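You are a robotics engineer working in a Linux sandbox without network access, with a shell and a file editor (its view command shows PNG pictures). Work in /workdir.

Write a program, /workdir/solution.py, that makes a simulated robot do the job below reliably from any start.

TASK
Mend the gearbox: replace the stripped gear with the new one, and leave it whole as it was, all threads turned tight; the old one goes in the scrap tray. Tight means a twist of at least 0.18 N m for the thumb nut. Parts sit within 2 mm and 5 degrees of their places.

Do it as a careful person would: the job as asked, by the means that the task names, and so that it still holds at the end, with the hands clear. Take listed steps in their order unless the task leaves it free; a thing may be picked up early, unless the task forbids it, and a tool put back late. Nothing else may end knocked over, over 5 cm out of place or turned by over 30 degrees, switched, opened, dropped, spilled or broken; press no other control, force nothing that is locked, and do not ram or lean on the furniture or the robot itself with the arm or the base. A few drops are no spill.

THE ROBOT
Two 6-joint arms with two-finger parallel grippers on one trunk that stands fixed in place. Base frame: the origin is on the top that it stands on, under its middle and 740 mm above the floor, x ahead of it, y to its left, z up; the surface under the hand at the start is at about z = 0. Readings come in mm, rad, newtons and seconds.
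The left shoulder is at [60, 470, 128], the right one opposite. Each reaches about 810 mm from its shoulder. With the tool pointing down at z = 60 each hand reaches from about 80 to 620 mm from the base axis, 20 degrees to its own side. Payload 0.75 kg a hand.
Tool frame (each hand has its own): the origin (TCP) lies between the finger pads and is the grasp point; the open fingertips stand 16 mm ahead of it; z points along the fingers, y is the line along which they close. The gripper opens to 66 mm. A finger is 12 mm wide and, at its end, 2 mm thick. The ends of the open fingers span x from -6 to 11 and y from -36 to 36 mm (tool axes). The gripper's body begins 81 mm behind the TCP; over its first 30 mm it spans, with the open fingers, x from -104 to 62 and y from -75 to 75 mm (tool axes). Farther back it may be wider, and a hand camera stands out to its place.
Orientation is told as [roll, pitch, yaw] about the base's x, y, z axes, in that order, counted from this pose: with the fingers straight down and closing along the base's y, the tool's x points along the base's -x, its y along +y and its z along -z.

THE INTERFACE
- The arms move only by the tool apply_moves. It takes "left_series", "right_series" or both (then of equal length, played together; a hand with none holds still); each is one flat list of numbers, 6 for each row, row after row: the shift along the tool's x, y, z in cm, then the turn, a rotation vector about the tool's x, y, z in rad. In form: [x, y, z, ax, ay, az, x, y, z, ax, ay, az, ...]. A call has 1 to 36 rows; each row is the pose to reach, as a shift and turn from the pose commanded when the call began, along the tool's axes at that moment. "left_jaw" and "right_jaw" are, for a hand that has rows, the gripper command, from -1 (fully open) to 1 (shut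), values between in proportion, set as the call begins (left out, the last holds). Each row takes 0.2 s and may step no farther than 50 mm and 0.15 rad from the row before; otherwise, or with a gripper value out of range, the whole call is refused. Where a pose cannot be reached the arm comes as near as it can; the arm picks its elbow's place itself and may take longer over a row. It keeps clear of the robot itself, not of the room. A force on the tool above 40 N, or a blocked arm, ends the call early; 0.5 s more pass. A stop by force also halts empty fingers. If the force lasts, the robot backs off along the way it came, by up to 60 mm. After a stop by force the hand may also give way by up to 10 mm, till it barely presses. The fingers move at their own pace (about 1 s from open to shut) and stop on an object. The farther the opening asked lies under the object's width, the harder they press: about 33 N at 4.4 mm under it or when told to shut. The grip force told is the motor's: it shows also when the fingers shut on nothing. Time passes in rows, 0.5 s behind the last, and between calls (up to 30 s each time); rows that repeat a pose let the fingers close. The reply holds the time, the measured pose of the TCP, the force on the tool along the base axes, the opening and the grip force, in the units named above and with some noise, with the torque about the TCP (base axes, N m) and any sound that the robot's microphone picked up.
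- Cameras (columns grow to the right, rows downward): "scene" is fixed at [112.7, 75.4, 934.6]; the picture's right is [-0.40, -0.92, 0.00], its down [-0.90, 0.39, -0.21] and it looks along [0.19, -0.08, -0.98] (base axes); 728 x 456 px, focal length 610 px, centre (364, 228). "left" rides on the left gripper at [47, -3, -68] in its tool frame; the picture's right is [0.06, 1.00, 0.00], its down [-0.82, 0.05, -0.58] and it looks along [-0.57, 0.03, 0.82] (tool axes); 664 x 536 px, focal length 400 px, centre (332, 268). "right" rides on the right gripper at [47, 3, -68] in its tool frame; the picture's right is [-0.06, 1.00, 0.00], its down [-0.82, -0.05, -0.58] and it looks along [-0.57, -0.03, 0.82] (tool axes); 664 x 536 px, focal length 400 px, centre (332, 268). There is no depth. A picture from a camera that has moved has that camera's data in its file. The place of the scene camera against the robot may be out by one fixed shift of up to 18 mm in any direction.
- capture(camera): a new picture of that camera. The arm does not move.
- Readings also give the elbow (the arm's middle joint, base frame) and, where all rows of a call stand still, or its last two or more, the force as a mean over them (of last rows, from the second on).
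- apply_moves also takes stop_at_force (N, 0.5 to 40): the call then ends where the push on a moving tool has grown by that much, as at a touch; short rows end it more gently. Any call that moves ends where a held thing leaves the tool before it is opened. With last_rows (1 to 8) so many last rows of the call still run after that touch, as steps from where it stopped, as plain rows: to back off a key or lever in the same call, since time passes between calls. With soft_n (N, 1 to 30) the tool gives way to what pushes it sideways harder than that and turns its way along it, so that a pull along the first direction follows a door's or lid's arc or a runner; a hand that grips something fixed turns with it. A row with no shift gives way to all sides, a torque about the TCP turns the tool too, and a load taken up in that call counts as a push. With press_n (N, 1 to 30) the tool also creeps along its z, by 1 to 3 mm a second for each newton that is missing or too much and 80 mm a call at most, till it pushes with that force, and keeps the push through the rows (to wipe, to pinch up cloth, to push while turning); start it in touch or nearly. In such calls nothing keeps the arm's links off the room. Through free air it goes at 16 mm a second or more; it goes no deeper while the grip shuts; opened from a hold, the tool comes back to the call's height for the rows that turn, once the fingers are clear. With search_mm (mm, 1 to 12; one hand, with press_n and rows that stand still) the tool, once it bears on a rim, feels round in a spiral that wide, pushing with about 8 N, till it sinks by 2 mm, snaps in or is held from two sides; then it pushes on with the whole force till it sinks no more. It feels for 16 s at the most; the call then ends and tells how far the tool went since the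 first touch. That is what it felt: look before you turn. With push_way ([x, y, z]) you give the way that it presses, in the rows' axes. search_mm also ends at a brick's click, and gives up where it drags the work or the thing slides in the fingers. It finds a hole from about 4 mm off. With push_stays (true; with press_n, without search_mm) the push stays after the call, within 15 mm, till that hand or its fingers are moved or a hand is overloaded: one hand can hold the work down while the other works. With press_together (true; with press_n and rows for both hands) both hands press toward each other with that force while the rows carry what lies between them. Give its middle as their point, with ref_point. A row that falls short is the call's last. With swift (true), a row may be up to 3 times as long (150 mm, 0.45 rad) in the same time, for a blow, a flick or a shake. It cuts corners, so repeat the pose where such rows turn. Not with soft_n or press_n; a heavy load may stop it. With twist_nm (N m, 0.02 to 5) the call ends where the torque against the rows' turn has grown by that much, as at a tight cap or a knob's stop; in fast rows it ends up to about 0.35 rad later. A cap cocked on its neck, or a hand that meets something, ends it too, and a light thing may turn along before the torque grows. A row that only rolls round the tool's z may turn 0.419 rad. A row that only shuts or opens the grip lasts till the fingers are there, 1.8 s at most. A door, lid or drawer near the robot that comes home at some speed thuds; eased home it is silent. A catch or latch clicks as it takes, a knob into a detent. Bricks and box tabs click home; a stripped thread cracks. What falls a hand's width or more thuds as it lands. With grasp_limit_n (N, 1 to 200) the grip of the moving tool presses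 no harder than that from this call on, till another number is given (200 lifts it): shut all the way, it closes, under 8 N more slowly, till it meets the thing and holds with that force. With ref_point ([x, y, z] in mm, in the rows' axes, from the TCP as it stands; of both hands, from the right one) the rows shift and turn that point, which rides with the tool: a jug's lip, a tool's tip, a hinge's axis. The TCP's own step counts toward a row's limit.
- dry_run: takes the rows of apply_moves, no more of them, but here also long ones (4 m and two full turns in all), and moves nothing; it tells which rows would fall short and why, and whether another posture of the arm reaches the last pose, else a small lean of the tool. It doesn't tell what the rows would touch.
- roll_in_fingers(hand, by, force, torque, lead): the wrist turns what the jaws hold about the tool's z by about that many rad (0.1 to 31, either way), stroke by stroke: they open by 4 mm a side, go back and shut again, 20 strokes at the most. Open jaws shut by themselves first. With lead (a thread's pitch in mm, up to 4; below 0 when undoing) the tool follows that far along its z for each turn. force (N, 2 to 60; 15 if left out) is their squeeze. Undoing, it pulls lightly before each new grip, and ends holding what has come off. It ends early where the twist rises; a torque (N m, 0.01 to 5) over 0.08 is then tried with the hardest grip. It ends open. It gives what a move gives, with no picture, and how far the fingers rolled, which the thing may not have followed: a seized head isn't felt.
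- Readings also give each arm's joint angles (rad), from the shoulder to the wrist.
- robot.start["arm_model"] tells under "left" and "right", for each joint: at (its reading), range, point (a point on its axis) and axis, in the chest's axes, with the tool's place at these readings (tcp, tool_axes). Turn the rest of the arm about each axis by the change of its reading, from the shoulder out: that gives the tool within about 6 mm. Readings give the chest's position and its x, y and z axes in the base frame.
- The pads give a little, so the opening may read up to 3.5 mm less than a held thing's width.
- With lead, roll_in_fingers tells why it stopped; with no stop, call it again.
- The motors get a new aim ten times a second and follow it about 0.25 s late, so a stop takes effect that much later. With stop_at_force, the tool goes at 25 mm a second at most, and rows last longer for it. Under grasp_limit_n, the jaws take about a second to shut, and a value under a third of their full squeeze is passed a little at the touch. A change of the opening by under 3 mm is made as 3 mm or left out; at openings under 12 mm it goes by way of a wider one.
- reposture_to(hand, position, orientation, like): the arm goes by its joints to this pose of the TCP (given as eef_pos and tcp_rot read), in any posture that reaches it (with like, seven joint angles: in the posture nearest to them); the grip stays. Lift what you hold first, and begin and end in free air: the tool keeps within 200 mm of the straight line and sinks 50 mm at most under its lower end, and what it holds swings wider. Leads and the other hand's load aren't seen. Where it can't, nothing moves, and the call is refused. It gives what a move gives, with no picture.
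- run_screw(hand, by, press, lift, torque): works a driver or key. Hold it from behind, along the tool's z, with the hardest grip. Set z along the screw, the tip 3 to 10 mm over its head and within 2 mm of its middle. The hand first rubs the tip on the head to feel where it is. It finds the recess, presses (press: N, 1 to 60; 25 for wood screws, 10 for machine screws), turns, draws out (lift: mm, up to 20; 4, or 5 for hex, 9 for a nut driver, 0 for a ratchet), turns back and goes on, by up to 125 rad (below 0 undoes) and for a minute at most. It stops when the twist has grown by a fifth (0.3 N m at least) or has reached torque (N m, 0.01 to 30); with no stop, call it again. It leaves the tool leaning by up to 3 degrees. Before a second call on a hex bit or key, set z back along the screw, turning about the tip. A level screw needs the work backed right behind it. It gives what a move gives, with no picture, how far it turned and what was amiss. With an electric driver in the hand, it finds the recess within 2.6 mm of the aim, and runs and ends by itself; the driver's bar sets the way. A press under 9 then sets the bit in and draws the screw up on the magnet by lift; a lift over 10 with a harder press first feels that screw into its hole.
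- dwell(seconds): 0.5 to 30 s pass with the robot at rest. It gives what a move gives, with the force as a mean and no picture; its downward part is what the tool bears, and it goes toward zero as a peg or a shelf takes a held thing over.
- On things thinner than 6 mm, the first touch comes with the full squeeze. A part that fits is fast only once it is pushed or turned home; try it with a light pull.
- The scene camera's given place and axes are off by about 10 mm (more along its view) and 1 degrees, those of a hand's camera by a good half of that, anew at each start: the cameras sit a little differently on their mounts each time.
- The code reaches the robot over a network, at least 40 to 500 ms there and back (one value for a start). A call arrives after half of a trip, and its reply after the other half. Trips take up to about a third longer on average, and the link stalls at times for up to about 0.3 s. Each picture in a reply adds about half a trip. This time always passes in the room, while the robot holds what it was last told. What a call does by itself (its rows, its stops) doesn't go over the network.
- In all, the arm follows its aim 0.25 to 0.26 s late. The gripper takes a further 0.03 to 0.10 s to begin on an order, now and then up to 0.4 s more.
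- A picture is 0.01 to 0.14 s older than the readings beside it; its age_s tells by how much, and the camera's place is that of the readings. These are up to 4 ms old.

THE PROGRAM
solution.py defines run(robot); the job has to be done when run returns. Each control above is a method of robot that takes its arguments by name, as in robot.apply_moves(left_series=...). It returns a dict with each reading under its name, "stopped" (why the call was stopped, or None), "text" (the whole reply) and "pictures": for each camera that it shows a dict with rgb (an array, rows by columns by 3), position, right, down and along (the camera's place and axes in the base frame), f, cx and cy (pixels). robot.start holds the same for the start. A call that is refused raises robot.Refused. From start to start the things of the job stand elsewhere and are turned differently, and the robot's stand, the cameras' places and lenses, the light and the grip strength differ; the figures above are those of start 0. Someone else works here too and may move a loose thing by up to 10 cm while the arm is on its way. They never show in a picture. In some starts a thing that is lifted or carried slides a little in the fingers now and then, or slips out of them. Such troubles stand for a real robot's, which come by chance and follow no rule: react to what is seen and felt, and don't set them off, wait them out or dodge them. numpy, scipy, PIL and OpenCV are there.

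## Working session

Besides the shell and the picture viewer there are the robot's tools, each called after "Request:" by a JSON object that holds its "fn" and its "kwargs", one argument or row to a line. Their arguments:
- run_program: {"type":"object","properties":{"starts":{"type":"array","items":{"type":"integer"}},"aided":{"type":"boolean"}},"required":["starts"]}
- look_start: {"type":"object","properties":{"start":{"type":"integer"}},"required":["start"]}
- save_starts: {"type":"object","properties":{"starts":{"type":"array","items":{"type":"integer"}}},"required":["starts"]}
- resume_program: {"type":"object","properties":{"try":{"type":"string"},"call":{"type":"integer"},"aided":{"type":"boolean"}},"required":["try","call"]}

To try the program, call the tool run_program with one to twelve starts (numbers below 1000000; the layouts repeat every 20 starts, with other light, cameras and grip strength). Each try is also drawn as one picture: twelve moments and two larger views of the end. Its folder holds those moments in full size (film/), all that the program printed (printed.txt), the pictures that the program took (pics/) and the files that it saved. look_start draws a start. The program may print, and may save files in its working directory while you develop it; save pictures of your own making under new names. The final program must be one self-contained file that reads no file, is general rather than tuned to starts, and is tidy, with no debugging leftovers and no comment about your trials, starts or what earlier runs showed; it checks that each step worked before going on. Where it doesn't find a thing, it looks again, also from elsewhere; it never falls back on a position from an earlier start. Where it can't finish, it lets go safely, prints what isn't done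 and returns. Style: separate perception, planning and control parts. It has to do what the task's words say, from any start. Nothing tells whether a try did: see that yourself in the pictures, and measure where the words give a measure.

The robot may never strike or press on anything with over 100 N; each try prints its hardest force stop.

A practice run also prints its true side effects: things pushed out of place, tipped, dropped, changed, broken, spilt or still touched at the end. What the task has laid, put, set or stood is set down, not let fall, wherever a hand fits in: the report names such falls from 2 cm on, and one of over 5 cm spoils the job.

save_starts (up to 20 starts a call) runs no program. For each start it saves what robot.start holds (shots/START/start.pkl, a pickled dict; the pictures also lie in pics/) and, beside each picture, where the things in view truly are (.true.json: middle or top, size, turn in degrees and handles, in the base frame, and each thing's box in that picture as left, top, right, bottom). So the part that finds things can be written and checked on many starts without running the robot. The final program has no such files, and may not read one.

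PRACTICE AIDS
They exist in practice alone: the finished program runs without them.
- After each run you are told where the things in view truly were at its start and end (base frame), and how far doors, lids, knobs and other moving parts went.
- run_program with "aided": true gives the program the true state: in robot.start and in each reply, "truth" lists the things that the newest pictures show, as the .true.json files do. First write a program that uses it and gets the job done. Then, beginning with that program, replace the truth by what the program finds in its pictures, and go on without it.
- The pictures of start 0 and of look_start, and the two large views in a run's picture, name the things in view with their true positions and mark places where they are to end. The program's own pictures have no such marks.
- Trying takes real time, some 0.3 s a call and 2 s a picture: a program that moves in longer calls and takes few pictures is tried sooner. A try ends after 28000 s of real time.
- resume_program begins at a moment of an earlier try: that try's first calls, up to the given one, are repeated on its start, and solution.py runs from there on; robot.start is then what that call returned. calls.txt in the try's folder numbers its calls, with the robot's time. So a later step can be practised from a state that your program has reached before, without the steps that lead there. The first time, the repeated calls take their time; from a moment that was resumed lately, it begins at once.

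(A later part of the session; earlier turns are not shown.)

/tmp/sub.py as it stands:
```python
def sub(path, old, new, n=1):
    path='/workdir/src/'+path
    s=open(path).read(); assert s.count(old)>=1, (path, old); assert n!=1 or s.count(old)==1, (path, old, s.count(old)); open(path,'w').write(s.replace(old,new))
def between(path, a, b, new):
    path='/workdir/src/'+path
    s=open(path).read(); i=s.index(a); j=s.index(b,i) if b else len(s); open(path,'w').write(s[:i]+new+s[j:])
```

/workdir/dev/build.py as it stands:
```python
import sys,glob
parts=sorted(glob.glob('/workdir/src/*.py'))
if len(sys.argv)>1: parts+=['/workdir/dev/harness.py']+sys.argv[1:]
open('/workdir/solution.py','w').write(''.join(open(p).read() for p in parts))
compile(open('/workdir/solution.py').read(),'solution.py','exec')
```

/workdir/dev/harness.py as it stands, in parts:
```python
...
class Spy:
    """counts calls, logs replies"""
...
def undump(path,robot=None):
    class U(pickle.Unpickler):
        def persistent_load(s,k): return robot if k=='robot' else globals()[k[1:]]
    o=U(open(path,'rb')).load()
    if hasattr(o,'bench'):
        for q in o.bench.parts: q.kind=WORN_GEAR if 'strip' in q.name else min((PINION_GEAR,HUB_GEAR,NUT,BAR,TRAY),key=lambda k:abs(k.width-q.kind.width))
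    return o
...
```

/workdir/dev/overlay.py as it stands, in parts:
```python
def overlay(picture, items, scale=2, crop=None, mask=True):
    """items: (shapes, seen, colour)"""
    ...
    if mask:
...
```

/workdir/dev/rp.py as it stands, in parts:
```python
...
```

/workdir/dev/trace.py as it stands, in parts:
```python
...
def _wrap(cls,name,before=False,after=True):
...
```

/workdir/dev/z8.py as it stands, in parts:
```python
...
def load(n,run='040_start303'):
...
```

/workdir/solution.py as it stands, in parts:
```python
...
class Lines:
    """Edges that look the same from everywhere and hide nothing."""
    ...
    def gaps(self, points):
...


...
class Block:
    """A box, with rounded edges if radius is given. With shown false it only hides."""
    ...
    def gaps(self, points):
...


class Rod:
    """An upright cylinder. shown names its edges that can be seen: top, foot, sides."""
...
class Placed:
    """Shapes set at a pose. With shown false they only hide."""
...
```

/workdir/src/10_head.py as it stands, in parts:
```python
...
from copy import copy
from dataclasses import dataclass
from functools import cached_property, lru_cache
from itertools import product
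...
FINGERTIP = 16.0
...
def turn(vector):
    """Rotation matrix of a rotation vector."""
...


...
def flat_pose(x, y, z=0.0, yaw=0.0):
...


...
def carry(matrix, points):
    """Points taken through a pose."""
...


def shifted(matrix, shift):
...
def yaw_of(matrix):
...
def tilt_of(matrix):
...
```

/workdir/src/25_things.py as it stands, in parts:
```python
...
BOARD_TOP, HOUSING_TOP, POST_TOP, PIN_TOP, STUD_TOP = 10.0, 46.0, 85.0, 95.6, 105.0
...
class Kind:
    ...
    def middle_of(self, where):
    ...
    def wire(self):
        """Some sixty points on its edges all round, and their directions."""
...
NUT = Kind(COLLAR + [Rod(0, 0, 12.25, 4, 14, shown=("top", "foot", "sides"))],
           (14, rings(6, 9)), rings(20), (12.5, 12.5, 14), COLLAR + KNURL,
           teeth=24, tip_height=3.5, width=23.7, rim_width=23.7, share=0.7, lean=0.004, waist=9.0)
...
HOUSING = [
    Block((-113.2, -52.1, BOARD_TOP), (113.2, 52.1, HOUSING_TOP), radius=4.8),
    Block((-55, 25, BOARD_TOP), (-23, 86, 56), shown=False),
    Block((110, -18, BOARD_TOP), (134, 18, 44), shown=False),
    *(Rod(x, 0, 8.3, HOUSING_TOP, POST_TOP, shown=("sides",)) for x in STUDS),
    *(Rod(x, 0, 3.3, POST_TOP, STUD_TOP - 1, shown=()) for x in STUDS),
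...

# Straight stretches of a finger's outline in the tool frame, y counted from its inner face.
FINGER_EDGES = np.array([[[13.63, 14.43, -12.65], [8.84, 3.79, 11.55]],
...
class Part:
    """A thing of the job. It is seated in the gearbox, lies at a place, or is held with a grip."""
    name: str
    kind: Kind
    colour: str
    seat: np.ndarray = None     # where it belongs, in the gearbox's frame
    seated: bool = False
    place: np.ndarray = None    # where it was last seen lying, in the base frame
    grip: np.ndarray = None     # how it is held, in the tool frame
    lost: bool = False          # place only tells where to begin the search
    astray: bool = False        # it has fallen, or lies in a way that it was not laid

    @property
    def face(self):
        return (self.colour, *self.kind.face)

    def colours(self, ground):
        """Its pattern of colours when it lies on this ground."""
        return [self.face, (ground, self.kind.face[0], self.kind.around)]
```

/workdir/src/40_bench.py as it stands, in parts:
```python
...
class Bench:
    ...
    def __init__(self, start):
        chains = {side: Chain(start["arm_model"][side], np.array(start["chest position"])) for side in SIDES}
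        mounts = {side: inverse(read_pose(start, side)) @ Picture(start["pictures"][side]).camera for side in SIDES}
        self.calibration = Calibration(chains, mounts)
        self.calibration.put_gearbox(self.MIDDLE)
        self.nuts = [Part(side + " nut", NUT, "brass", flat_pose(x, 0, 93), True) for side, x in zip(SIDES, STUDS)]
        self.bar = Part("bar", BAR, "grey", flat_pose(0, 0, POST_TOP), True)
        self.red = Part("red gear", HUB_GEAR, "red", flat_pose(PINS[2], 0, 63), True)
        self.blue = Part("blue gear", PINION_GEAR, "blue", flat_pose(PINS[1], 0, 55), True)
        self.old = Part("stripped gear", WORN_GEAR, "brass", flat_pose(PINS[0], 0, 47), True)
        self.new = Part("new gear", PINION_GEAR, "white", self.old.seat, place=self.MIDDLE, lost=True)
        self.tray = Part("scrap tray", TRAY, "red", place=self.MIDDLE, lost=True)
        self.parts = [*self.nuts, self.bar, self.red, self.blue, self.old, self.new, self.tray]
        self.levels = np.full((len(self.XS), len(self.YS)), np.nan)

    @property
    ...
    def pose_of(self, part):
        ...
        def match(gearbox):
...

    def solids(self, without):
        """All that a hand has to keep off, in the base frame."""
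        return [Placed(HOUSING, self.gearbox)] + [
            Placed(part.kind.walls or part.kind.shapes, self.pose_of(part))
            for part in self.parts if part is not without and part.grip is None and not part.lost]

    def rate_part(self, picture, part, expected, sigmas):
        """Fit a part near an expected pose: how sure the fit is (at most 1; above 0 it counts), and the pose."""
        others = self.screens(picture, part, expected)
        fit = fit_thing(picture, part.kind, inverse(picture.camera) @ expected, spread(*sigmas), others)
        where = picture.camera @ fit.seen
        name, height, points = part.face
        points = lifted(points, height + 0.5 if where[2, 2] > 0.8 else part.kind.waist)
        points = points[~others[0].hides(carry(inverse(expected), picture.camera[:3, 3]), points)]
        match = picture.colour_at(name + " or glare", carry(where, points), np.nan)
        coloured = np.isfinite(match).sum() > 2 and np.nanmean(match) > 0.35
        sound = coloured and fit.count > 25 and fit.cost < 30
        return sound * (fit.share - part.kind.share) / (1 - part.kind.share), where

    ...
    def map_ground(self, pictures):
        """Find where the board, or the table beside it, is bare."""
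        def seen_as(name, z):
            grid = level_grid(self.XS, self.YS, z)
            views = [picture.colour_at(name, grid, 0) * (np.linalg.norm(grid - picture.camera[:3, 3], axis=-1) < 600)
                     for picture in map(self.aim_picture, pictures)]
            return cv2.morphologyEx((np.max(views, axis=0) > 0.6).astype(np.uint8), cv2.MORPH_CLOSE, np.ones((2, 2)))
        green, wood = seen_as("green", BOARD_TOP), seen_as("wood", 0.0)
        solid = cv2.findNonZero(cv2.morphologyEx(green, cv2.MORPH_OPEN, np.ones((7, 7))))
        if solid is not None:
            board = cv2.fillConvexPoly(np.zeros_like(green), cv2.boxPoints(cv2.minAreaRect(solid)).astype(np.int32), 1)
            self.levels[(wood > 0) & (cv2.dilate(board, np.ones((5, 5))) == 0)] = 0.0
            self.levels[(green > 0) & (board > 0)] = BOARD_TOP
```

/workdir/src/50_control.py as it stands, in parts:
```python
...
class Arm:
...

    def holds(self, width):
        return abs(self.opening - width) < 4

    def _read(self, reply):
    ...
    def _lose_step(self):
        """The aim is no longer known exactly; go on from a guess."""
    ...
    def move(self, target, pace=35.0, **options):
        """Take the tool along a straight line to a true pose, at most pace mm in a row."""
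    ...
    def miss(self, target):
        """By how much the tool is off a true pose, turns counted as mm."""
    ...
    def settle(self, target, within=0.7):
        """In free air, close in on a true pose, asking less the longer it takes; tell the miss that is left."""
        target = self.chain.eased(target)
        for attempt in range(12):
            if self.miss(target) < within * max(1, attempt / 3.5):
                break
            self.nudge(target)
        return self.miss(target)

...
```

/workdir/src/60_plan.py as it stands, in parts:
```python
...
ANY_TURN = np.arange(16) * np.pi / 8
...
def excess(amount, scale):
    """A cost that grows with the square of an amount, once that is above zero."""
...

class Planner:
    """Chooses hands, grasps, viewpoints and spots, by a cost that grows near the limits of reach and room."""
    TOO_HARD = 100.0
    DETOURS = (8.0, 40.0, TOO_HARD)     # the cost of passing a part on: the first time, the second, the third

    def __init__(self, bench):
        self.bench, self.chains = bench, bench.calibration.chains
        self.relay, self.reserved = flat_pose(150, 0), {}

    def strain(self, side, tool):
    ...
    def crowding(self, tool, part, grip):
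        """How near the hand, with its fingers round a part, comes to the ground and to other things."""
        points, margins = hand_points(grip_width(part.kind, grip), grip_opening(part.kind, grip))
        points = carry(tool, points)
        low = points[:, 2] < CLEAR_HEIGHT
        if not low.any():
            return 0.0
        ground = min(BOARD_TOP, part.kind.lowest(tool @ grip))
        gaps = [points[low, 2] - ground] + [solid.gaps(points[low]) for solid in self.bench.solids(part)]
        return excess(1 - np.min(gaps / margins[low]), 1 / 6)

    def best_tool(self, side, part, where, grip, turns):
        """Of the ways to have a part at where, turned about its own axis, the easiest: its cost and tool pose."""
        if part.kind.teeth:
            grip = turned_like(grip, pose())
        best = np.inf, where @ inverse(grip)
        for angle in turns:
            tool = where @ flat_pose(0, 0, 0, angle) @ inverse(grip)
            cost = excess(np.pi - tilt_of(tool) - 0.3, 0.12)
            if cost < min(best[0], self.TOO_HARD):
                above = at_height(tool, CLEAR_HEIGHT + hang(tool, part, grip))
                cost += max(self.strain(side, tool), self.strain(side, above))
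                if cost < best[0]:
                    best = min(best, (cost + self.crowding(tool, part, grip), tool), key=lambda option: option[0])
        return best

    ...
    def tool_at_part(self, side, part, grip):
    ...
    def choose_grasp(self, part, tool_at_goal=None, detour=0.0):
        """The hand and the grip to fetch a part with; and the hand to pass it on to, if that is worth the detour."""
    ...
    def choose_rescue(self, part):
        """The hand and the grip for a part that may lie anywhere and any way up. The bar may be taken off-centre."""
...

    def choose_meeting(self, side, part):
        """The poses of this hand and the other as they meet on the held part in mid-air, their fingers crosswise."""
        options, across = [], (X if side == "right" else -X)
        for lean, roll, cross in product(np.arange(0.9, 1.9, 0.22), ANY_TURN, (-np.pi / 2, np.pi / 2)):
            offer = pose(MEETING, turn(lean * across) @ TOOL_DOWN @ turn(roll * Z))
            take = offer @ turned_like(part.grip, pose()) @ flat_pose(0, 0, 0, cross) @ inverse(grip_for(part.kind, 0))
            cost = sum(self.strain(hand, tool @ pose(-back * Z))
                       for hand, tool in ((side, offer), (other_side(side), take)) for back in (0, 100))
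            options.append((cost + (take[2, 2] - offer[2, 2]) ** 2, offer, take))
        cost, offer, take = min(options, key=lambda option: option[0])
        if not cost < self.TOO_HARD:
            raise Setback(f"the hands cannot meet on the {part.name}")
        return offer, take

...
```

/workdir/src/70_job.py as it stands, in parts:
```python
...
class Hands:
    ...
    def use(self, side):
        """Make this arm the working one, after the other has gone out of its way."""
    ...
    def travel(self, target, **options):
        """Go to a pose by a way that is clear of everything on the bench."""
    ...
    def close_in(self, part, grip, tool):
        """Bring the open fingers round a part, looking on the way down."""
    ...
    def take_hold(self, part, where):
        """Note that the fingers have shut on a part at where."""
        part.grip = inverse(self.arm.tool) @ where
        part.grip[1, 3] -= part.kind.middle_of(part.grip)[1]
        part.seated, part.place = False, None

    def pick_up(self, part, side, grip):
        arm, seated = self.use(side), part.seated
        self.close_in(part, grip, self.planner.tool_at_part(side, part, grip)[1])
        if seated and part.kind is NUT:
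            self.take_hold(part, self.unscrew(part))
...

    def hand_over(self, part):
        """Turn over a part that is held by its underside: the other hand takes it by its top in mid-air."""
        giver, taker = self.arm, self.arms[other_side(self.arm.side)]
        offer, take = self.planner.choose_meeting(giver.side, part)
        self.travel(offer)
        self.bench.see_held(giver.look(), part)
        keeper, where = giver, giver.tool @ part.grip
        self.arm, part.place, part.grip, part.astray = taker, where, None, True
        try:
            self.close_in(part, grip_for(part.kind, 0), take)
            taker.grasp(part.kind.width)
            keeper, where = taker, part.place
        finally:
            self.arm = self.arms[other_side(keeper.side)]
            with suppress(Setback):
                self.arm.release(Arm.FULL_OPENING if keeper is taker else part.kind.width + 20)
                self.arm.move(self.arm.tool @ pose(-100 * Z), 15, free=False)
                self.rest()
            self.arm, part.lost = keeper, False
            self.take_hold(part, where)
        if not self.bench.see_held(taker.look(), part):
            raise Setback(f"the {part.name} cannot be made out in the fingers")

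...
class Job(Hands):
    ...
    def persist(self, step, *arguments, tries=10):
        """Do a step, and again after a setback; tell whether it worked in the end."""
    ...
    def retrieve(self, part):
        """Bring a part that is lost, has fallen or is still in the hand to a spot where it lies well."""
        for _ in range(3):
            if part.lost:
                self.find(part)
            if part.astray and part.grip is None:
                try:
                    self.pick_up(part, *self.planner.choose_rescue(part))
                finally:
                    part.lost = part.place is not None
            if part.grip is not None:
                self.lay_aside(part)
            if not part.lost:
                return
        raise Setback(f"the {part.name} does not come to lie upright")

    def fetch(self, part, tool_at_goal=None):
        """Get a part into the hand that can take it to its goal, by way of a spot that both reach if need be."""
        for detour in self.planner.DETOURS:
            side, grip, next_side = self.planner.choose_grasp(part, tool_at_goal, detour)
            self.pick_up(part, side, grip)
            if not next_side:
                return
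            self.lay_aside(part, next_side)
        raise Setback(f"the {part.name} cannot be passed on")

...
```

```bash
cd /workdir; cat dev/b.sh dev/d.sh dev/x22.py dev/x23.py dev/drops.py; cat dev/trace.py | head -120
```

```text
#!/bin/sh
# dev/b.sh [folder call [last step]] : traced build
if [ -n "$1" ] && [ "$1" != - ]; then R="('$1',$2)"; else R=None; fi
echo "RESUME=$R; LAST_STEP=${3:-99}" > /tmp/opts.py
python3 /workdir/dev/build.py /tmp/opts.py /workdir/dev/trace.py
#!/bin/bash
# d.sh seed pdrop maxdrops [run call] : traced build with own random drops
cd /workdir
if [ -n "$4" ]; then R="('$4',$5)"; else R=None; fi
echo "RESUME=$R; LAST_STEP=99; SEED=$1; PDROP=$2; MAXDROPS=$3" > /tmp/opts.py
python3 dev/build.py /tmp/opts.py dev/trace.py dev/drops.py dev/x22.py

# ---------------------------------------------------------------- dev: random drops during the whole job
_th=Hands.take_hold; _RND=[None]; _ND=[0]
def _th2(h,part,where):
    _th(h,part,where); r=_R[0]
    if _RND[0] is None: _RND[0]=random.Random(int(abs(r.start['left_eef_pos'][0]*1000+r.start['right_eef_pos'][1]*77))+SEED)
    rnd=_RND[0]; _D['at']=None
    if _ND[0]<MAXDROPS and rnd.random()<PDROP:
        _D['at']=rnd.choice((rnd.randrange(2,9),rnd.randrange(2,9),rnd.randrange(5,30),rnd.randrange(10,50))); _ND[0]+=1
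Hands.take_hold=_th2
Hands.find=(lambda f: lambda s,p: (f(s,p),_told(s,p))[0])(Hands.find)
def _told(job,part):
    b=job.bench; w=b.pose_of(part); keep=part.place; part.place=w; t=true_part(_R[0],part); part.place=keep
    say('FOUND',part.name,carry(inverse(b.gearbox),carry(w,part.kind.size[2]/2*Z)).round(0),'%.0f'%np.degrees(tilt_of(w)),'seated'*part.seated,'TRUE',t and carry(inverse(b.gearbox),t['centre']).round(0),t and t.get('tilt'))

# ---------------------------------------------------------------- dev: off-centre grips on the bar
def run(robot):
    robot=_R[0]=Spy(robot,RESUME[1]); job=_JOB[0]=undump('/workdir/runs/%s/ck_%d.pkl'%RESUME,robot); bar=job.bench.bar
    for shift in (30,-45,60,-60):
        try:
            side,grip,_=job.planner.choose_grasp(bar); grip=grip@pose(shift*X)
            job.pick_up(bar,side,grip); o='shift %d lean %.2f -> %.2f'%(shift,lean_of(grip),lean_of(bar.grip))
            job.travel(shifted(job.arm.tool,(0,-60,30))); job.travel(shifted(job.arm.tool,(0,60,-30))); job.bench.see_held(job.arm.look(),bar); o+=' -> %.2f'%lean_of(bar.grip)
            job.lay_aside(bar); print(o,'laid',bar.place[:3,3])
        except Setback as e:
            print(shift,e); job.recover(); job.persist(job.retrieve,bar)
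    job.rest()

# ---------------------------------------------------------------- dev: let go of the load at a random row, then photograph where it went
import random
_D=dict(at=None)
_send0=Arm._send
def _send2(a,rows,opening=None,**k):
    job=_JOB[0]; moving=np.abs(np.array(rows)[:,:3]).max()>3
    if _D['at'] is not None and a.load and job.held and moving and opening is None:
        if _D['at']<len(rows):
            n=_D['at']; _D['at']=None; w=a.load; part=job.held
            _send0(a,rows[:n+1],**k); a.load=None
            _send0(a,[np.zeros(6)]*2,opening=w+7); _send0(a,[np.zeros(6)]*5,opening=0); a.load=w
            say('DROP',part.name,'from',(inverse(job.bench.gearbox)@a.tool@part.grip)[:3,3].round(0))
            raise Setback('the part slipped out of the fingers')
        _D['at']-=len(rows)
    return _send0(a,rows,opening,**k)
Arm._send=_send2
TN={'left nut':'thumb nut','right nut':'thumb nut','bar':'bridge bar'}
def true_part(robot,part):
    T=[t for t in robot.truth if t['name']==TN.get(part.name,part.name)]
    if part.kind is NUT:
        job=_JOB[0]; other=[n for n in job.bench.nuts if n is not part][0]; o=job.bench.pose_of(other)
        if o is not None and not other.lost: T=[t for t in T if np.linalg.norm(np.array(t['centre'][:2])-o[:2,3])>18 or abs(t['centre'][2]-o[2,3]-7)>12]
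    return min(T,key=lambda t:np.linalg.norm(np.array(t['centre'][:2])-part.place[:2,3])) if T else None

# ---------------------------------------------------------------- dev tracing (writes trace.txt; stdout stays short)
import traceback
_T=open('trace.txt','w'); _R=[None]
def say(*a):
    _T.write('#%d t%.0f '%(_R[0].n,_R[0].last.get('t',0))+' '.join(str(x) for x in a)+'\n'); _T.flush()
def _short(x):
    if isinstance(x,Part): return x.name
    if isinstance(x,np.ndarray) and x.shape==(4,4): return str(x[:3,3].round(1))
    if isinstance(x,np.ndarray) and x.shape==(3,): return str(x.round(1))
    if isinstance(x,(float,np.floating)): return '%.2f'%x
    if isinstance(x,(str,bool,int,np.bool_)) or x is None: return str(x)
    return ''
def _wrap(cls,name,before=False,after=True):
    f=getattr(cls,name)
    def g(s,*a,**k):
        if before: say('>',name,*map(_short,a))
        try: r=f(s,*a,**k)
        except Setback as e:
            if not getattr(e,'said',0): say('!!',name,e); e.said=1
            raise
        if after: say(' ',name,*map(_short,a),'=',*(map(_short,r) if isinstance(r,tuple) else [_short(r)]),*_LAST); _LAST.clear()
        return r
    setattr(cls,name,g)
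_LAST=[]
def _fitwrap(name):
    f=globals()[name]
    def g(p,shapes,expected,doubt,*a):
        n=len(_LAST); fit=f(p,shapes,expected,doubt,*a); d=change_between(expected,fit.seen); del _LAST[n:]
        _LAST.append('[%.2f n%d c%.0f d(%.1f %.1f %.1f|%.1f %.1f)]'%(fit.share,fit.count,fit.cost,*d[:3],*np.degrees(d[3:5]))); return fit
    globals()[name]=g
_fitwrap('fit_shapes'); _fitwrap('fit_thing')
for _n in ('see_gearbox','rate_part','find_lying','see_fingers','see_astray'): _wrap(Bench,_n)
for _n in ('pick_up','lay_aside','lay_in_tray','fit_on','unscrew','screw_down','find','find_gearbox','recover','let_go','hand_over','tip_down','examine','inspect'): _wrap(Job if _n in ('recover','inspect') else Hands,_n,True,False)
for _n in ('regrip','tighten'): _wrap(Hands,_n)
for _n in ('choose_grasp','choose_spot','choose_rescue'): _wrap(Planner,_n)
_roll=Arm.roll
def _roll2(a,angle,*r,**k):
    b=a.roll_angle; ok=_roll(a,angle,*r,**k)
    if abs(angle)<.1: _T.write(' %.2f/%.2f'%(a.roll_angle,a.twist))
    elif k: say('  roll %.2f -> %.2f'%(b,a.roll_angle),ok,'twist %.2f'%a.twist)
    return ok
Arm.roll=_roll2
_look=Arm.look
def _look2(a):
    p=_look(a); job=_JOB[0]; n=a.robot.n
    dump('p_%03d.pkl'%n,dict(middle=p.middle,f=p.focal,camera=p.camera,tool=a.tool,opening=a.opening,box=job.bench.gearbox,side=a.side,joints=a.joints,truth=a.robot.truth,png=_PN[0],cal=a.calibration,parts=[(q.name,q.seated,q.place,q.grip,q.lost) for q in job.bench.parts]))
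    cv2.imwrite('i_%03d.jpg'%n,p.rgb[...,::-1],[cv2.IMWRITE_JPEG_QUALITY,97])
    return p
Arm.look=_look2; _PN=[0]; _JOB=[None]
_settle=Arm.settle
def _settle2(a,t,*r,**k):
    n=a.robot.n; m=_settle(a,t,*r,**k); say('  settle',a.robot.n-n,'%.2f'%m,'stretch %.0f'%a.chain.stretch(t)); return m
Arm.settle=_settle2
_persist=Job.persist
def _persist2(job,step,*a,**k):
    at=[i for i,(n,s,g) in enumerate(job.steps()) if s==step and g==a]
    if not at: return _persist(job,step,*a,**k)
    job.at=at[0]; job.arm.wait(1)
    dump('ck_%d.pkl'%_R[0].n,job); say('== STEP',job.at,step.__name__,*map(_short,a),'CK')
    return _persist(job,step,*a,**k)
Job.persist=_persist2
_wp=Bench.weigh_pose
def _wp2(b,*a):
    n=len(_LAST); r=_wp(b,*a); del _LAST[n:]; return r
Bench.weigh_pose=_wp2
def _report(job):
    for side in SIDES:
        try: job.look_at(side,job.bench.gearbox[:3,3],330)
        except Exception as e: print('report',e)
    job.rest()
def run(robot):
    t0=time.time()
    if RESUME:
        robot=_R[0]=Spy(robot,RESUME[1]); job=_JOB[0]=undump('/workdir/runs/%s/ck_%d.pkl'%RESUME,robot); first=job.at
    else:
        robot=_R[0]=Spy(robot); job=_JOB[0]=Job(robot); first=0
    try:
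        for name,step,a in list(job.steps())[first:LAST_STEP+1]:
            if not job.persist(step,*a): print('Not done:',name); break
        else:
            if LAST_STEP<99: job.at=LAST_STEP+1; job.arm.wait(1); dump('ck_%d.pkl'%robot.n,job); say('== END CK')
        if not job.persist(job.withdraw,tries=3): job.persist(job.abandon,tries=2)
    except Exception: print(traceback.format_exc()[-700:])
    print('real %.0f s'%(time.time()-t0))
_rise=Hands.rise
def _rise2(h,*a):
    z=h.arm.tool[2,3]; _rise(h,*a); d=h.clear_of_bench(h.arm.tool)[2,3]-h.arm.tool[2,3]
    if d>6.01: say('RISE short %.1f from %.0f'%(d,z))
Hands.rise=_rise2
```

```bash
cd /workdir; cat > /tmp/f.py <<'E'
import re,glob,numpy as np
out=[]
for f in sorted(glob.glob('runs/04[45]_start*/replies.txt')):
    L=open(f).read().split('\n')
    for i,l in enumerate(L):
        m=re.match(r"#(\d+) apply_moves \{'(\w+)_series': '3 rows last \[(.*?)\]'\}",l)
        if m and any(abs(float(x))>0 for x in m[3].split(',')):
            F=eval(re.search(r'wrist_force: (\[.*?\])',L[i+1])[1]); out.append((np.linalg.norm(F),F[2],f.split('/')[1],int(m[1])))
v=np.array([o[0] for o in out]); print(len(v),np.percentile(v,[50,90,99,99.9]))
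for o in sorted(out)[::-1]:
    if o[0]>13 and '411' not in o[2]: print('%.0f %.0f'%o[:2],*o[2:],end=' | ')
E
python3 /tmp/f.py
```

```text
3721 [ 2.46981781  5.47539953  8.91178648 32.22360073]
```

```bash
cd /workdir; cp -r src dev/old/src_045; cat > /tmp/e.py <<'E'
exec(open('/workdir/dev/sub.py').read())
sub('src/10_head.py','from dataclasses import dataclass\n','from dataclasses import dataclass, replace\n')
# things
sub('src/25_things.py','''# Straight stretches of a finger''','''STAND = Rod(0, 0, 45, 0, 150)   # the foot of the robot's trunk

# Straight stretches of a finger''')
sub('src/25_things.py','''    astray: bool = False        # it has fallen, or lies in a way that it was not laid
''','''    astray: bool = False        # it has fallen, or lies in a way that it was not laid
    misses: tuple = ()          # the tool poses from which the hand has tried in vain to pick it up
''')
# bench
sub('src/40_bench.py','''        self.levels = np.full((len(self.XS), len(self.YS)), np.nan)
''','''        self.levels, self.board = np.full((len(self.XS), len(self.YS)), np.nan), Lines()
''')
between('src/40_bench.py','    def solids(self, without):','    def rate_part(','''    def solids(self, without, ground):
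        """All that a hand has to keep off at a part that stands at this height, in the base frame."""
        parts = [Placed(part.kind.walls or part.kind.shapes, self.pose_of(part))
                 for part in self.parts if part is not without and part.grip is None and not part.lost]
        return [STAND, Placed(HOUSING, self.gearbox), *parts] + [self.board] * bool(ground < BOARD_TOP / 2)

''')
between('src/40_bench.py','''        if solid is not None:
            board =''','            self.levels[(green > 0) & (board > 0)] = BOARD_TOP','''        if solid is not None:
            corners = cv2.boxPoints(cv2.minAreaRect(solid))
            board = cv2.fillConvexPoly(np.zeros_like(green), corners.astype(np.int32), 1)
            self.levels[(wood > 0) & (cv2.dilate(board, np.ones((5, 5))) == 0)] = 0.0
''')
sub('src/40_bench.py','''            self.levels[(green > 0) & (board > 0)] = BOARD_TOP''','''            self.levels[(green > 0) & (board > 0)] = BOARD_TOP
            a, b, c = corners[:3, ::-1] * (self.XS[1] - self.XS[0]) + (self.XS[0], self.YS[0])
            half = np.array([np.linalg.norm(b - a) / 2, np.linalg.norm(c - b) / 2, BOARD_TOP])
            self.board = Placed([Block(-half, half)], flat_pose(*(a + c) / 2, 0, np.arctan2(*(b - a)[::-1])))''')
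# control
sub('src/50_control.py','''    def holds(self, width):''','''    @property
    def pressed(self):
        return np.linalg.norm(self.reply[self.side + "_wrist_force"]) > 18

    def holds(self, width):''')
sub('src/50_control.py','''            if self.miss(target) < within * max(1, attempt / 3.5):''','''            if self.miss(target) < within * max(1, attempt / 3.5) or self.pressed:''')
# planning
sub('src/60_plan.py','''[solid.gaps(points[low]) for solid in self.bench.solids(part)]
        return excess(1 - np.min(gaps / margins[low]), 1 / 6)
''','''[solid.gaps(points[low]) for solid in self.bench.solids(part, ground)]
        return excess(1 - np.min(gaps / margins[low]), 1 / 6)
''')
sub('src/60_plan.py','''class Planner:''','''def repetition(tool, part):
    """A cost for putting the fingertips where they have already failed to get the part."""
    tips = np.array([[0, -20, FINGERTIP], [0, 20, FINGERTIP]])
    distances = [np.linalg.norm(carry(miss, tips) - carry(tool, tips[0]), axis=1).min() for miss in part.misses]
    return 40 * np.exp(-(np.array(distances) / 15) ** 2).sum()


class Planner:''')
sub('src/60_plan.py','''            cost = excess(np.pi - tilt_of(tool) - 0.3, 0.12)
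''','''            cost = excess(np.pi - tilt_of(tool) - 0.3, 0.12) + repetition(tool, part)
''')
sub('src/60_plan.py','''    def choose_meeting(self''','''    def choose_drag(self, part):
        """The hand to drag a part with, its pose with the fingertips just over the part, and the shift to more room."""
        where = self.bench.pose_of(part)
        points, middle = carry(where, part.kind.wire[0]), part.kind.middle_of(where)
        top = points[np.linalg.norm((points - middle)[:, :2], axis=1) < 20, 2].max()
        patch = Part(part.name, replace(NUT, width=0), part.colour, place=flat_pose(*middle[:2], top))
        side, grip, _ = self.choose_grasp(patch)
        tool, solids = self.tool_at_part(side, patch, grip)[1], self.bench.solids(part, points[:, 2].min())

        def cost(shift):
            room = [min(solid.gaps(points + share * shift).min() for solid in solids) for share in (0.2, 0.5, 1.0)]
            return self.strain(side, shifted(tool, shift)) - np.minimum(room, 25).sum()

        return side, tool, min((turn(angle * Z) @ (40 * X) for angle in ANY_TURN), key=cost)

    def choose_meeting(self''')
# job
sub('src/70_job.py','''        part.seated, part.place = False, None

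    def pick_up(self, part, side, grip):
        arm, seated = self.use(side), part.seated
        self.close_in(part, grip, self.planner.tool_at_part(side, part, grip)[1])
''','''        part.seated, part.place, part.misses = False, None, ()

    def pick_up(self, part, side, grip):
        arm, seated, tool = self.use(side), part.seated, self.planner.tool_at_part(side, part, grip)[1]
        part.misses += () if seated else (tool,)
        self.close_in(part, grip, tool)
''')
sub('src/70_job.py','''    def hand_over(self, part):''','''    def drag_out(self, part):
        """Draw a part into the open with the shut fingers pressed on its top."""
        side, tool, shift = self.planner.choose_drag(part)
        arm = self.use(side)
        self.travel(shifted(tool, 20 * Z), opening=0)
        for offset in (-11 * Z, shift - 11 * Z, shift + 20 * Z):
            arm.move(shifted(tool, offset), 4, free=False)

    def rescue(self, part):
        """Pick up a part wherever and however it lies; where no grasp fits round it, drag it out."""
        try:
            side, grip = self.planner.choose_rescue(part)
        except Setback:
            self.drag_out(part)
        else:
            self.pick_up(part, side, grip)

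    def hand_over(self, part):''')
sub('src/70_job.py','''                    self.pick_up(part, *self.planner.choose_rescue(part))
''','''                    self.rescue(part)
''')
sub('src/70_job.py','''            side, grip, next_side = self.planner.choose_grasp(part, tool_at_goal, detour)
            self.pick_up''','''            try:
                side, grip, next_side = self.planner.choose_grasp(part, tool_at_goal, detour)
            except Setback:
                part.astray = not part.seated
                raise
            self.pick_up''')
E
python3 /tmp/e.py; grep -n "solids(" src/*.py; python3 dev/build.py; awk 'length>120{print FILENAME": "FNR}' solution.py; cat dev/harness.py | head -60; cat dev/lib.py; cat dev/t4.py
```

```text
src/40_bench.py:120:    def solids(self, without):
src/60_plan.py:96:        gaps = [points[low, 2] - ground] + [solid.gaps(points[low]) for solid in self.bench.solids(part)]

# ---------------------------------------------------------------- dev harness
import pickle, sys, os, time
np.set_printoptions(precision=2, suppress=True, linewidth=170)
exec(open('/workdir/dev/overlay.py').read())
class Spy:
    """counts calls, logs replies"""
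    def __init__(s, robot, n=0):
        s._r=robot; s.start=robot.start; s.Refused=robot.Refused; s.n=n; s.log=open('replies.txt','w'); s.truth=robot.start.get('truth'); s.last=robot.start
    def __getattr__(s, name):
        f=getattr(s._r,name)
        def call(**kw):
            s.n+=1
            short={k:(v if not k.endswith('series') else '%d rows last %s'%(len(v)//6,v[-6:])) for k,v in kw.items()}
            s.log.write('#%d %s %s\n'%(s.n,name,short))
            try: r=f(**kw)
            except Exception as e:
                s.log.write('REFUSED %s\n'%e); s.n-=REFUSED_UNCOUNTED; raise
            if name!='capture':
                s.last=r if 'left_eef_pos' in r else s.last
                side=kw.get('hand') or ('left' if 'left_series' in kw else 'right')
                other='right_' if side=='left' else 'left_'
                s.log.write('   '+' | '.join(l for l in r['text'].split('\n') if not l.startswith((other,'chest',side+'_elbow')) and 'joints allow' not in l).replace(side+'_','')+'\n')
            s.log.flush()
            if r.get('truth'): s.truth=r['truth']
            return r
        return call
REFUSED_UNCOUNTED=0
def truth_of(robot,name): return [t for t in robot.truth if t['name']==name]
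def extra(reply):
    return [l for l in reply['text'].split('\n') if not l.startswith(('left_','right_','chest','t:')) and 'joints allow' not in l]
class _P(pickle.Pickler):
    def persistent_id(s,o):
        if isinstance(o,Spy): return 'robot'
        if isinstance(o,Kind): return 'G'+[k for k in ('PINION_GEAR','HUB_GEAR','WORN_GEAR','NUT','BAR','TRAY') if globals()[k] is o][0]
        if isinstance(o,type) and globals().get(o.__name__) is o and o.__module__==Arm.__module__: return 'G'+o.__name__
        if callable(o) and getattr(o,'__module__',None)==Arm.__module__ and globals().get(getattr(o,'__name__',''),None) is o: return 'G'+o.__name__
def dump(path,obj):
    with open(path,'wb') as f: _P(f).dump(obj)
def undump(path,robot=None):
    class U(pickle.Unpickler):
        def persistent_load(s,k): return robot if k=='robot' else globals()[k[1:]]
    o=U(open(path,'rb')).load()
    if hasattr(o,'bench'):
        for q in o.bench.parts: q.kind=WORN_GEAR if 'strip' in q.name else min((PINION_GEAR,HUB_GEAR,NUT,BAR,TRAY),key=lambda k:abs(k.width-q.kind.width))
    return o
def checkpoint(robot,obj,label=''):
    dump('ck_%d.pkl'%robot.n,obj); print('CK',robot.n,label)
"""dev: load src/*.py into one namespace"""
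import glob, sys
import numpy as np
np.set_printoptions(precision=2, suppress=True, linewidth=160)
for _f in sorted(glob.glob('/workdir/src/*.py')):
    exec(compile(open(_f).read(), _f, 'exec'))
exec(open('/workdir/dev/overlay.py').read())
exec(open('/workdir/dev/harness.py').read())
def load_pic(path):
    d=undump(path); p=Picture.__new__(Picture); p.rgb=d['rgb'] if 'rgb' in d else np.ascontiguousarray(cv2.imread(path.replace('/p_','/i_').replace('.pkl','.jpg'))[...,::-1]); p.side,p.joints=d.get('side'),d.get('joints'); p.focal=d['f']; p.middle=d['middle']; p.camera=d['camera']
    p.tones=cv2.GaussianBlur(np.sqrt(p.rgb.astype(np.float32)/255),(0,0),0.7); p.open=np.ones(p.rgb.shape[:2],np.uint8)
    p.cover_fingers(inverse(d['tool'])@d['camera'],d['opening']); p.d=d; return p
exec(open('/workdir/dev/lib.py').read())
import time
def plan(path,verbose):
    job=undump(path); b=job.bench; pl=job.planner; out=[]; worst=[0]
    if b.levels.shape[0]<len(b.XS): b.levels=np.vstack([b.levels[:1]]*10+[b.levels])
    pl.relay,pl.reserved=flat_pose(150,0),{}; t=time.time(); pl.reserve_room(); out.append('%.1fs'%(time.time()-t))
    def step(q,goal=None,depth=0):
        side,grip,nxt=pl.choose_grasp(q,goal,pl.DETOURS[depth]); direct=not nxt; c,tool=pl.tool_at_part(side,q,grip); o='%s:%s'%(q.name.split()[0][:3]+'N'*(q.kind is NUT),side[0].upper())
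        l=tilt_of(tool@pose(axes=TOOL_DOWN)); o+=('~%.2f'%l if l>.02 else '')+('!%.0f'%c if c>2 else '')
        near=b.pose_of(q); q.seated=False; q.grip=grip; q.place=None
        if goal is None or not direct:
            spot,tool=pl.choose_spot(side,q,grip,near,nxt); q.place=tool@grip; o+='>(%.0f,%.0f%s)'%(spot[0,3],spot[1,3],'t'*int(spot[2,3]==0))
        else:
            c=goal(side,q,grip)[0]; o+='>!%.0f'%c if c>2 else ''; q.seated=q is not b.old; q.place=None if q.seated else b.tray.place
        q.grip=None; out.append(o)
        if not direct:
            if depth>1: raise Setback('loop')
            step(q,goal,depth+1)
    try:
        for q in (*b.nuts,b.bar,b.red,b.blue): step(q)
        step(b.old,pl.tool_at_tray)
        for q in (b.new,b.blue,b.red,b.bar,*b.nuts): step(q,pl.tool_at_seat)
    except Setback as e: out.append('FAIL %s'%e)
    print(path.split('/')[1][-3:],' '.join(out))
for d in sys.argv[1:]:
    cks=sorted(glob.glob(d+'/ck_*.pkl'),key=lambda f:int(f.split('_')[-1][:-4])); plan(cks[1],0)Traceback (most recent call last):
  File "/tmp/e.py", line 2, in <module>
    sub('src/10_head.py','from dataclasses import dataclass\n','from dataclasses import dataclass, replace\n')
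    ~~~^^^^^^^^^^^^^^^^^^^^^^^^^^^^^^^^^^^^^^^^^^^^^^^^^^^^^^^^^^^^^^^^^^^^^^^^^^^^^^^^^^^^^^^^^^^^^^^^^^^^^^^
  File "<string>", line 3, in sub
FileNotFoundError: [Errno 2] No such file or directory: '/workdir/src/src/10_head.py'
```

```bash
cd /workdir; cat dev/sub.py; sed -i "s#'src/#'#g" /tmp/e.py; python3 /tmp/e.py; grep -n "solids(" src/*.py; python3 dev/build.py; awk 'length>120{print FILENAME": "FNR}' solution.py; tail -22 src/40_bench.py
```

```text
def sub(path, old, new, n=1):
    path='/workdir/src/'+path
    s=open(path).read(); assert s.count(old)>=1, (path, old); assert n!=1 or s.count(old)==1, (path, old, s.count(old)); open(path,'w').write(s.replace(old,new))
def between(path, a, b, new):
    path='/workdir/src/'+path
    s=open(path).read(); i=s.index(a); j=s.index(b,i) if b else len(s); open(path,'w').write(s[:i]+new+s[j:])
src/40_bench.py:120:    def solids(self, without, ground):
src/60_plan.py:103:        gaps = [points[low, 2] - ground] + [solid.gaps(points[low]) for solid in self.bench.solids(part, ground)]
src/60_plan.py:183:        tool, solids = self.tool_at_part(side, patch, grip)[1], self.bench.solids(part, points[:, 2].min())

    def block(self, spot):
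        """Note that the ground about a spot is not bare after all."""
        self.levels[np.linalg.norm(level_grid(self.XS, self.YS, spot[2, 3]) - spot[:3, 3], axis=-1) < 30] = np.nan

    def map_ground(self, pictures):
        """Find where the board, or the table beside it, is bare."""
        def seen_as(name, z):
            grid = level_grid(self.XS, self.YS, z)
            views = [picture.colour_at(name, grid, 0) * (np.linalg.norm(grid - picture.camera[:3, 3], axis=-1) < 600)
                     for picture in map(self.aim_picture, pictures)]
            return cv2.morphologyEx((np.max(views, axis=0) > 0.6).astype(np.uint8), cv2.MORPH_CLOSE, np.ones((2, 2)))
        green, wood = seen_as("green", BOARD_TOP), seen_as("wood", 0.0)
        solid = cv2.findNonZero(cv2.morphologyEx(green, cv2.MORPH_OPEN, np.ones((7, 7))))
        if solid is not None:
            corners = cv2.boxPoints(cv2.minAreaRect(solid))
            board = cv2.fillConvexPoly(np.zeros_like(green), corners.astype(np.int32), 1)
            self.levels[(wood > 0) & (cv2.dilate(board, np.ones((5, 5))) == 0)] = 0.0
            self.levels[(green > 0) & (board > 0)] = BOARD_TOP
            a, b, c = corners[:3, ::-1] * (self.XS[1] - self.XS[0]) + (self.XS[0], self.YS[0])
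            half = np.array([np.linalg.norm(b - a) / 2, np.linalg.norm(c - b) / 2, BOARD_TOP])
            self.board = Placed([Block(-half, half)], flat_pose(*(a + c) / 2, 0, np.arctan2(*(b - a)[::-1])))
```

```bash
cd /workdir; cat > dev/t6.py <<'E'
exec(open('/workdir/dev/lib.py').read())
import json
def rect(b):
    solid=cv2.findNonZero(cv2.morphologyEx(np.uint8(b.levels==BOARD_TOP),cv2.MORPH_OPEN,np.ones((7,7))))
    corners=cv2.boxPoints(cv2.minAreaRect(solid)); a,b_,c=corners[:3,::-1]*3+(b.XS[0],b.YS[0])
    half=np.array([np.linalg.norm(b_-a)/2,np.linalg.norm(c-b_)/2,BOARD_TOP])
    return Placed([Block(-half,half)],flat_pose(*(a+c)/2,0,np.arctan2(*(b_-a)[::-1]))),half
if __name__=='__main__':
  for d in sorted(glob.glob('/workdir/runs/04[45]_start*')):
    cks=sorted(glob.glob(d+'/ck_*.pkl'),key=lambda f:int(f.split('_')[-1][:-4])); b=undump(cks[1]).bench
    P,h=rect(b); n=int(d[-3:])%20
    T=[t for f in glob.glob('/workdir/shots/%d/**/*.true.json'%n,recursive=True) for t in (lambda j:j if isinstance(j,list) else j['things'])(json.load(open(f))) if t['name']=='repair board']
    print(d[-3:],P.where[:2,3].round(0),np.degrees(yaw_of(P.where)).round(1),(2*h[:2]).round(0),{k:T[0][k] for k in T[0] if k in('centre','size','yaw','turn')} if T else '')
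E
python3 dev/t6.py; ls shots/3 shots/3/*
```

```text
400 [322. 100.] 180.0 [276. 657.] {'centre': [325.0, 100.0, 9.0], 'size': [660.0, 280.0, 18.0], 'yaw': -90.0}
401 [364.  73.] 91.6 [658. 278.] {'centre': [360.0, 68.0, 9.0], 'size': [660.0, 280.0, 18.0], 'yaw': -88.0}
402 [329. 101.] 179.6 [276. 656.] {'centre': [325.0, 100.0, 9.0], 'size': [660.0, 280.0, 18.0], 'yaw': -90.0}
403 [376.  54.] 90.0 [654. 276.] {'centre': [375.0, 50.0, 9.0], 'size': [660.0, 280.0, 18.0], 'yaw': -90.0}
412 [374. 100.] 92.5 [657. 277.] {'centre': [371.0, 97.0, 9.0], 'size': [660.0, 280.0, 18.0], 'yaw': -87.0}
413 [322.  97.] 93.3 [659. 278.] {'centre': [316.0, 94.0, 9.0], 'size': [660.0, 280.0, 18.0], 'yaw': -87.0}
414 [371.  39.] 91.1 [657. 277.] {'centre': [368.0, 34.0, 9.0], 'size': [660.0, 280.0, 18.0], 'yaw': -89.0}
415 [372.  51.] 91.3 [658. 278.] {'centre': [365.0, 45.0, 9.0], 'size': [660.0, 280.0, 18.0], 'yaw': -89.0}
416 [378.  57.] 91.4 [658. 278.] {'centre': [375.0, 59.0, 9.0], 'size': [660.0, 280.0, 18.0], 'yaw': -88.0}
417 [366.  73.] 92.9 [659. 278.] {'centre': [361.0, 73.0, 9.0], 'size': [660.0, 280.0, 18.0], 'yaw': -87.0}
418 [329. -19.] 90.7 [656. 278.] {'centre': [328.0, -23.0, 9.0], 'size': [660.0, 280.0, 18.0], 'yaw': -89.0}
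419 [383.  77.] 92.0 [659. 276.] {'centre': [371.0, 72.0, 9.0], 'size': [660.0, 280.0, 18.0], 'yaw': -88.0}
404 [380.  14.] 91.0 [657. 276.] {'centre': [380.0, 11.0, 9.0], 'size': [660.0, 280.0, 18.0], 'yaw': -89.0}
405 [317.  71.] 178.9 [277. 657.] {'centre': [311.0, 68.0, 9.0], 'size': [660.0, 280.0, 18.0], 'yaw': -91.0}
406 [322.  83.] 178.6 [278. 658.] {'centre': [319.0, 80.0, 9.0], 'size': [660.0, 280.0, 18.0], 'yaw': -91.0}
407 [320.  53.] 176.9 [277. 658.] {'centre': [320.0, 50.0, 9.0], 'size': [660.0, 280.0, 18.0], 'yaw': -93.0}
408 [375.  50.] 178.7 [277. 657.] {'centre': [379.0, 47.0, 9.0], 'size': [660.0, 280.0, 18.0], 'yaw': -91.0}
409 [327. -69.] 91.5 [656. 278.] {'centre': [325.0, -76.0, 9.0], 'size': [660.0, 280.0, 18.0], 'yaw': -89.0}
410 [374.  83.] 92.7 [657. 277.] {'centre': [373.0, 78.0, 9.0], 'size': [660.0, 280.0, 18.0], 'yaw': -88.0}
411 [326.  49.] 179.0 [277. 660.] {'centre': [320.0, 40.0, 9.0], 'size': [660.0, 280.0, 18.0], 'yaw': -92.0}
432 [376. 100.] 92.4 [659. 276.] {'centre': [371.0, 97.0, 9.0], 'size': [660.0, 280.0, 18.0], 'yaw': -87.0}
435 [372.  51.] 91.3 [658. 278.] {'centre': [365.0, 45.0, 9.0], 'size': [660.0, 280.0, 18.0], 'yaw': -89.0}
436 [377.  57.] 91.4 [658. 278.] {'centre': [375.0, 59.0, 9.0], 'size': [660.0, 280.0, 18.0], 'yaw': -88.0}
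437 [366.  72.] 92.8 [658. 278.] {'centre': [361.0, 73.0, 9.0], 'size': [660.0, 280.0, 18.0], 'yaw': -87.0}
shots/3/start.pkl

shots/3:
pics
start.pkl

shots/3/pics:
000_left.json
000_left.png
000_left.true.json
000_right.json
000_right.png
000_right.true.json
000_scene.json
000_scene.png
000_scene.true.json
```

```bash
cd /workdir; cat > dev/x24.py <<'E'

# ---------------------------------------------------------------- dev: go on after a part was lost (old checkpoints)
def run(robot):
    robot=_R[0]=Spy(robot,CALL); job=_JOB[0]=undump('/workdir/runs/%s/ck_%d.pkl'%RESUME,robot); b=job.bench
    solid=cv2.findNonZero(cv2.morphologyEx(np.uint8(b.levels==BOARD_TOP),cv2.MORPH_OPEN,np.ones((7,7))))
    a,b_,c=cv2.boxPoints(cv2.minAreaRect(solid))[:3,::-1]*3+(b.XS[0],b.YS[0])
    half=np.array([np.linalg.norm(b_-a)/2,np.linalg.norm(c-b_)/2,BOARD_TOP])
    b.board=Placed([Block(-half,half)],flat_pose(*(a+c)/2,0,np.arctan2(*(b_-a)[::-1])))
    for arm in job.arms.values(): arm._read(robot.start); arm._lose_step(); arm.load=None
    job.arm=job.arms[SIDE]
    part=[q for q in b.parts if q.name==NAME][0]; w=b.pose_of(part); part.place=w if PLACE is None else flat_pose(*PLACE,10,yaw_of(w))
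    part.seated=False; part.lost=True; part.astray=ASTRAY; part.grip=None
    steps=list(job.steps())[job.at:job.at+MORE]
    for name,step,a in steps:
        if not job.persist(step,*a): print('Not done:',name); break
    job.persist(job.withdraw,tries=3)
_wrap(Hands,'drag_out',True,False); _wrap(Planner,'choose_drag')
E
cat > /tmp/opts.py <<'E'
RESUME=('045_start411',241); CALL=258; SIDE='right'; NAME='bar'; PLACE=(160,-140); ASTRAY=True; MORE=1; LAST_STEP=99
E
python3 dev/build.py /tmp/opts.py dev/trace.py dev/x24.py; sed -n 256,260p runs/045_start411/calls.txt | cut -c1-150; sed -n 432,435p runs/045_start406/calls.txt | cut -c1-150
```

```text
256 456.4 s apply_moves
257 458.0 s apply_moves
258 459.7 s apply_moves
259 461.5 s apply_moves
260 461.6 s capture
432 846.0 s apply_moves
433 849.9 s apply_moves
434 851.5 s apply_moves
435 851.6 s capture
```

Request:
{"fn": "resume_program", "kwargs": {
  "try": "045_start411",
  "call": 258,
  "aided": true
}}

```text
start 411: the program ran to its end; ended at 621 s after 61 calls; force stops 0; side effects: none; picture: runs/046_start411/film.png
truly, at the start (base frame, mm): gearbox housing middle [264.0, -33.0, 58.0], turned -92.0 degrees; new gear middle [170.0, 210.0, 17.0], turned 129.0 degrees; blue gear middle [247.0, -23.0, 65.0], turned -92.0 degrees; red gear middle [246.0, -62.0, 73.0], turned -92.0 degrees; bridge bar middle [247.0, -23.0, 89.0], turned -92.0 degrees; thumb nut middle [250.0, 71.0, 100.0], turned -92.0 degrees; thumb nut middle [244.0, -117.0, 100.0], turned -92.0 degrees; stripped gear middle [249.0, 16.0, 57.0], turned -92.0 degrees; scrap top [312.0, -228.0, 14.0], turned -92.0 degrees; scrap tray middle [312.0, -228.0, 23.0], turned -92.0 degrees; repair board middle [320.0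, 40.0, 9.0], turned -92.0 degrees; gearbox leaflet middle [591.0, 96.0, 133.0], turned -90.0 degrees; duster middle [375.0, -471.0, 16.0], its own corners [[297.0, -521.0, 1.0], [269.0, -444.0, 10.0], [463.0, -461.0, 1.0], [377.0, -560.0, 4.0]], 30% lying open
truly, at the end (base frame, mm): gearbox housing middle [264.0, -33.0, 58.0], turned -92.0 degrees; new gear middle [170.0, 210.0, 16.0], turned 129.0 degrees; blue gear middle [247.0, -23.0, 65.0], turned -92.0 degrees; red gear middle [246.0, -62.0, 73.0], turned -92.0 degrees; bridge bar middle [137.0, -170.0, 4.0], turned -93.0 degrees; thumb nut middle [277.0, 179.0, 17.0], turned -117.0 degrees; thumb nut middle [215.0, -223.0, 17.0], turned -180.0 degrees; stripped gear middle [249.0, 16.0, 57.0], turned -92.0 degrees; scrap top [312.0, -228.0, 14.0], turned -92.0 degrees; duster middle [375.0, -471.0, 16.0], its own corners [[297.0, -521.0, 1.0], [269.0, -444.0, 10.0], [463.0, -461.0, 1.0], [377.0, -560.0, 4.0]], 30% lying open; scrap tray middle [312.0, -228.0, 23.0], turned -92.0 degrees; orange club t-shirt middle [350.0, 563.0, 39.0], its own corners (two of the hem, then the upper outer ends) [[354.0, 644.0, 6.0], [373.0, 568.0, 5.0], [251.0, 547.0, 5.0], [423.0, 624.0, 7.0]], the middle of its top edge [297.0, 471.0, 6.0], 17% lying open; laundry tub middle [340.0, 572.0, 45.0], turned -180.0 degrees; repair board middle [321.0, 40.0, 9.0], turned -92.0 degrees
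```

```bash
cd /workdir; cat runs/046_start411/printed.txt; grep -vE "see_gearbox|rate_part" runs/046_start411/trace.txt | cut -c1-200; python3 dev/rp.py 046_start411 272 282 1 | cut -c1-200
cat > /tmp/opts.py <<'E'
RESUME=('045_start406',425); CALL=433; SIDE='left'; NAME='blue gear'; PLACE=None; ASTRAY=False; MORE=1; LAST_STEP=99
E
python3 dev/build.py /tmp/opts.py dev/trace.py dev/x24.py
```

```text
#259 t460 == STEP 3 take_out bar CK
#259 t460 > find bar
#267 t478 > examine bar [ 163.  -140.7    6. ]
#273 t497   see_astray  bar [ 162.9 -140.4   -0.6] = True
#273 t497 !! choose_rescue the bar lies where no hand gets at it
#273 t497 > drag_out bar
#273 t497   choose_grasp bar = right [ 0.   0.  19.5] None
#273 t497   choose_drag bar = right [ 163.2 -140.1   28.2] [-40.   0.   0.]
#278 t523 > find bar
#286 t542 > examine bar [ 141.3 -137.4    3.6]
#292 t561   see_astray  bar [ 141.8 -136.3    0.7] = True
#292 t561   choose_rescue bar = right [-1.4  0.  18.4]
#292 t561 > pick_up bar right [-1.4  0.  18.4]
#303 t589   settle 5 0.80 stretch 385
#304 t590   settle 0 0.27 stretch 385
#308 t600 > lay_aside bar
#308 t600   choose_spot right bar [-1.1  0.  19.3] [ 139.3 -135.6  119.3] None = [ 142. -165.    0.] [ 142.2 -163.3   19.3]
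#312 t607 > let_go bar
#316 t611 > recover
272 23r -4,-0.61,-0.22,-0.0037,-0.0028,-1.8 j-1.0} [185.6,-144.6,157.6] F [-1.8,-3.4,-0.5] T [0.02,0.04,-0.06] w 66.1 q6 -1.859 
274 15r -2.4,1.3,1.9,0.0038,-0.001,1.1 j1.0} [166.0,-153.5,138.4] F [2.5,4.3,0.0] T [-0.04,-0.02,0.08] w 0.0 q6 -0.712 
275 7r -0.22,-0.0015,9.4,-0.0098,0.014,-0.017  [165.0,-153.8,49.9] F [0.9,1.2,1.5] T [-0.04,0.01,0.0] w 0.0 q6 -0.712 
276 12r -0.076,-0.011,3.1,-0.00021,0.0014,-0.0033  [164.5,-154.4,25.0] F [-0.8,-6.2,20.9] T [-0.3,0.02,-0.11] w 0.0 q6 -0.714 
277 15r -1.7,3.5,-0.45,0.012,-0.01,0.011  [134.3,-152.1,25.3] F [5.5,1.6,8.2] T [-0.09,-0.04,0.03] w 0.0 q6 -0.6 
278 10r -0.32,-0.24,-3.5,0.0069,-0.012,0.0028  [126.4,-154.4,48.0] F [0.2,-0.6,-3.3] T [0.09,-0.05,0.06] w 0.0 q6 -0.597 
279 8r 0.54,-0.051,-9,0.0029,0.0019,-0.0028  [126.8,-155.2,137.7] F [-0.2,0.7,-2.7] T [0.03,-0.04,-0.02] w 0.0 q6 -0.599 
280 10r 6.8,-0.9,-8.5,-0.004,0.0014,0.72 j-1.0} [158.6,-209.7,225.1] F [-0.3,-1.3,-2.1] T [0.04,0.02,0.06] w 66.1 q6 -0.051 
282 21r -6.3,-4.3,0.17,-0.0095,0.0065,-1.5 j-1.0} [218.0,-162.8,226.8] F [-2.3,-3.2,-2.5] T [0.02,-0.07,-0.06] w 66.1 q6 -1.667 
```

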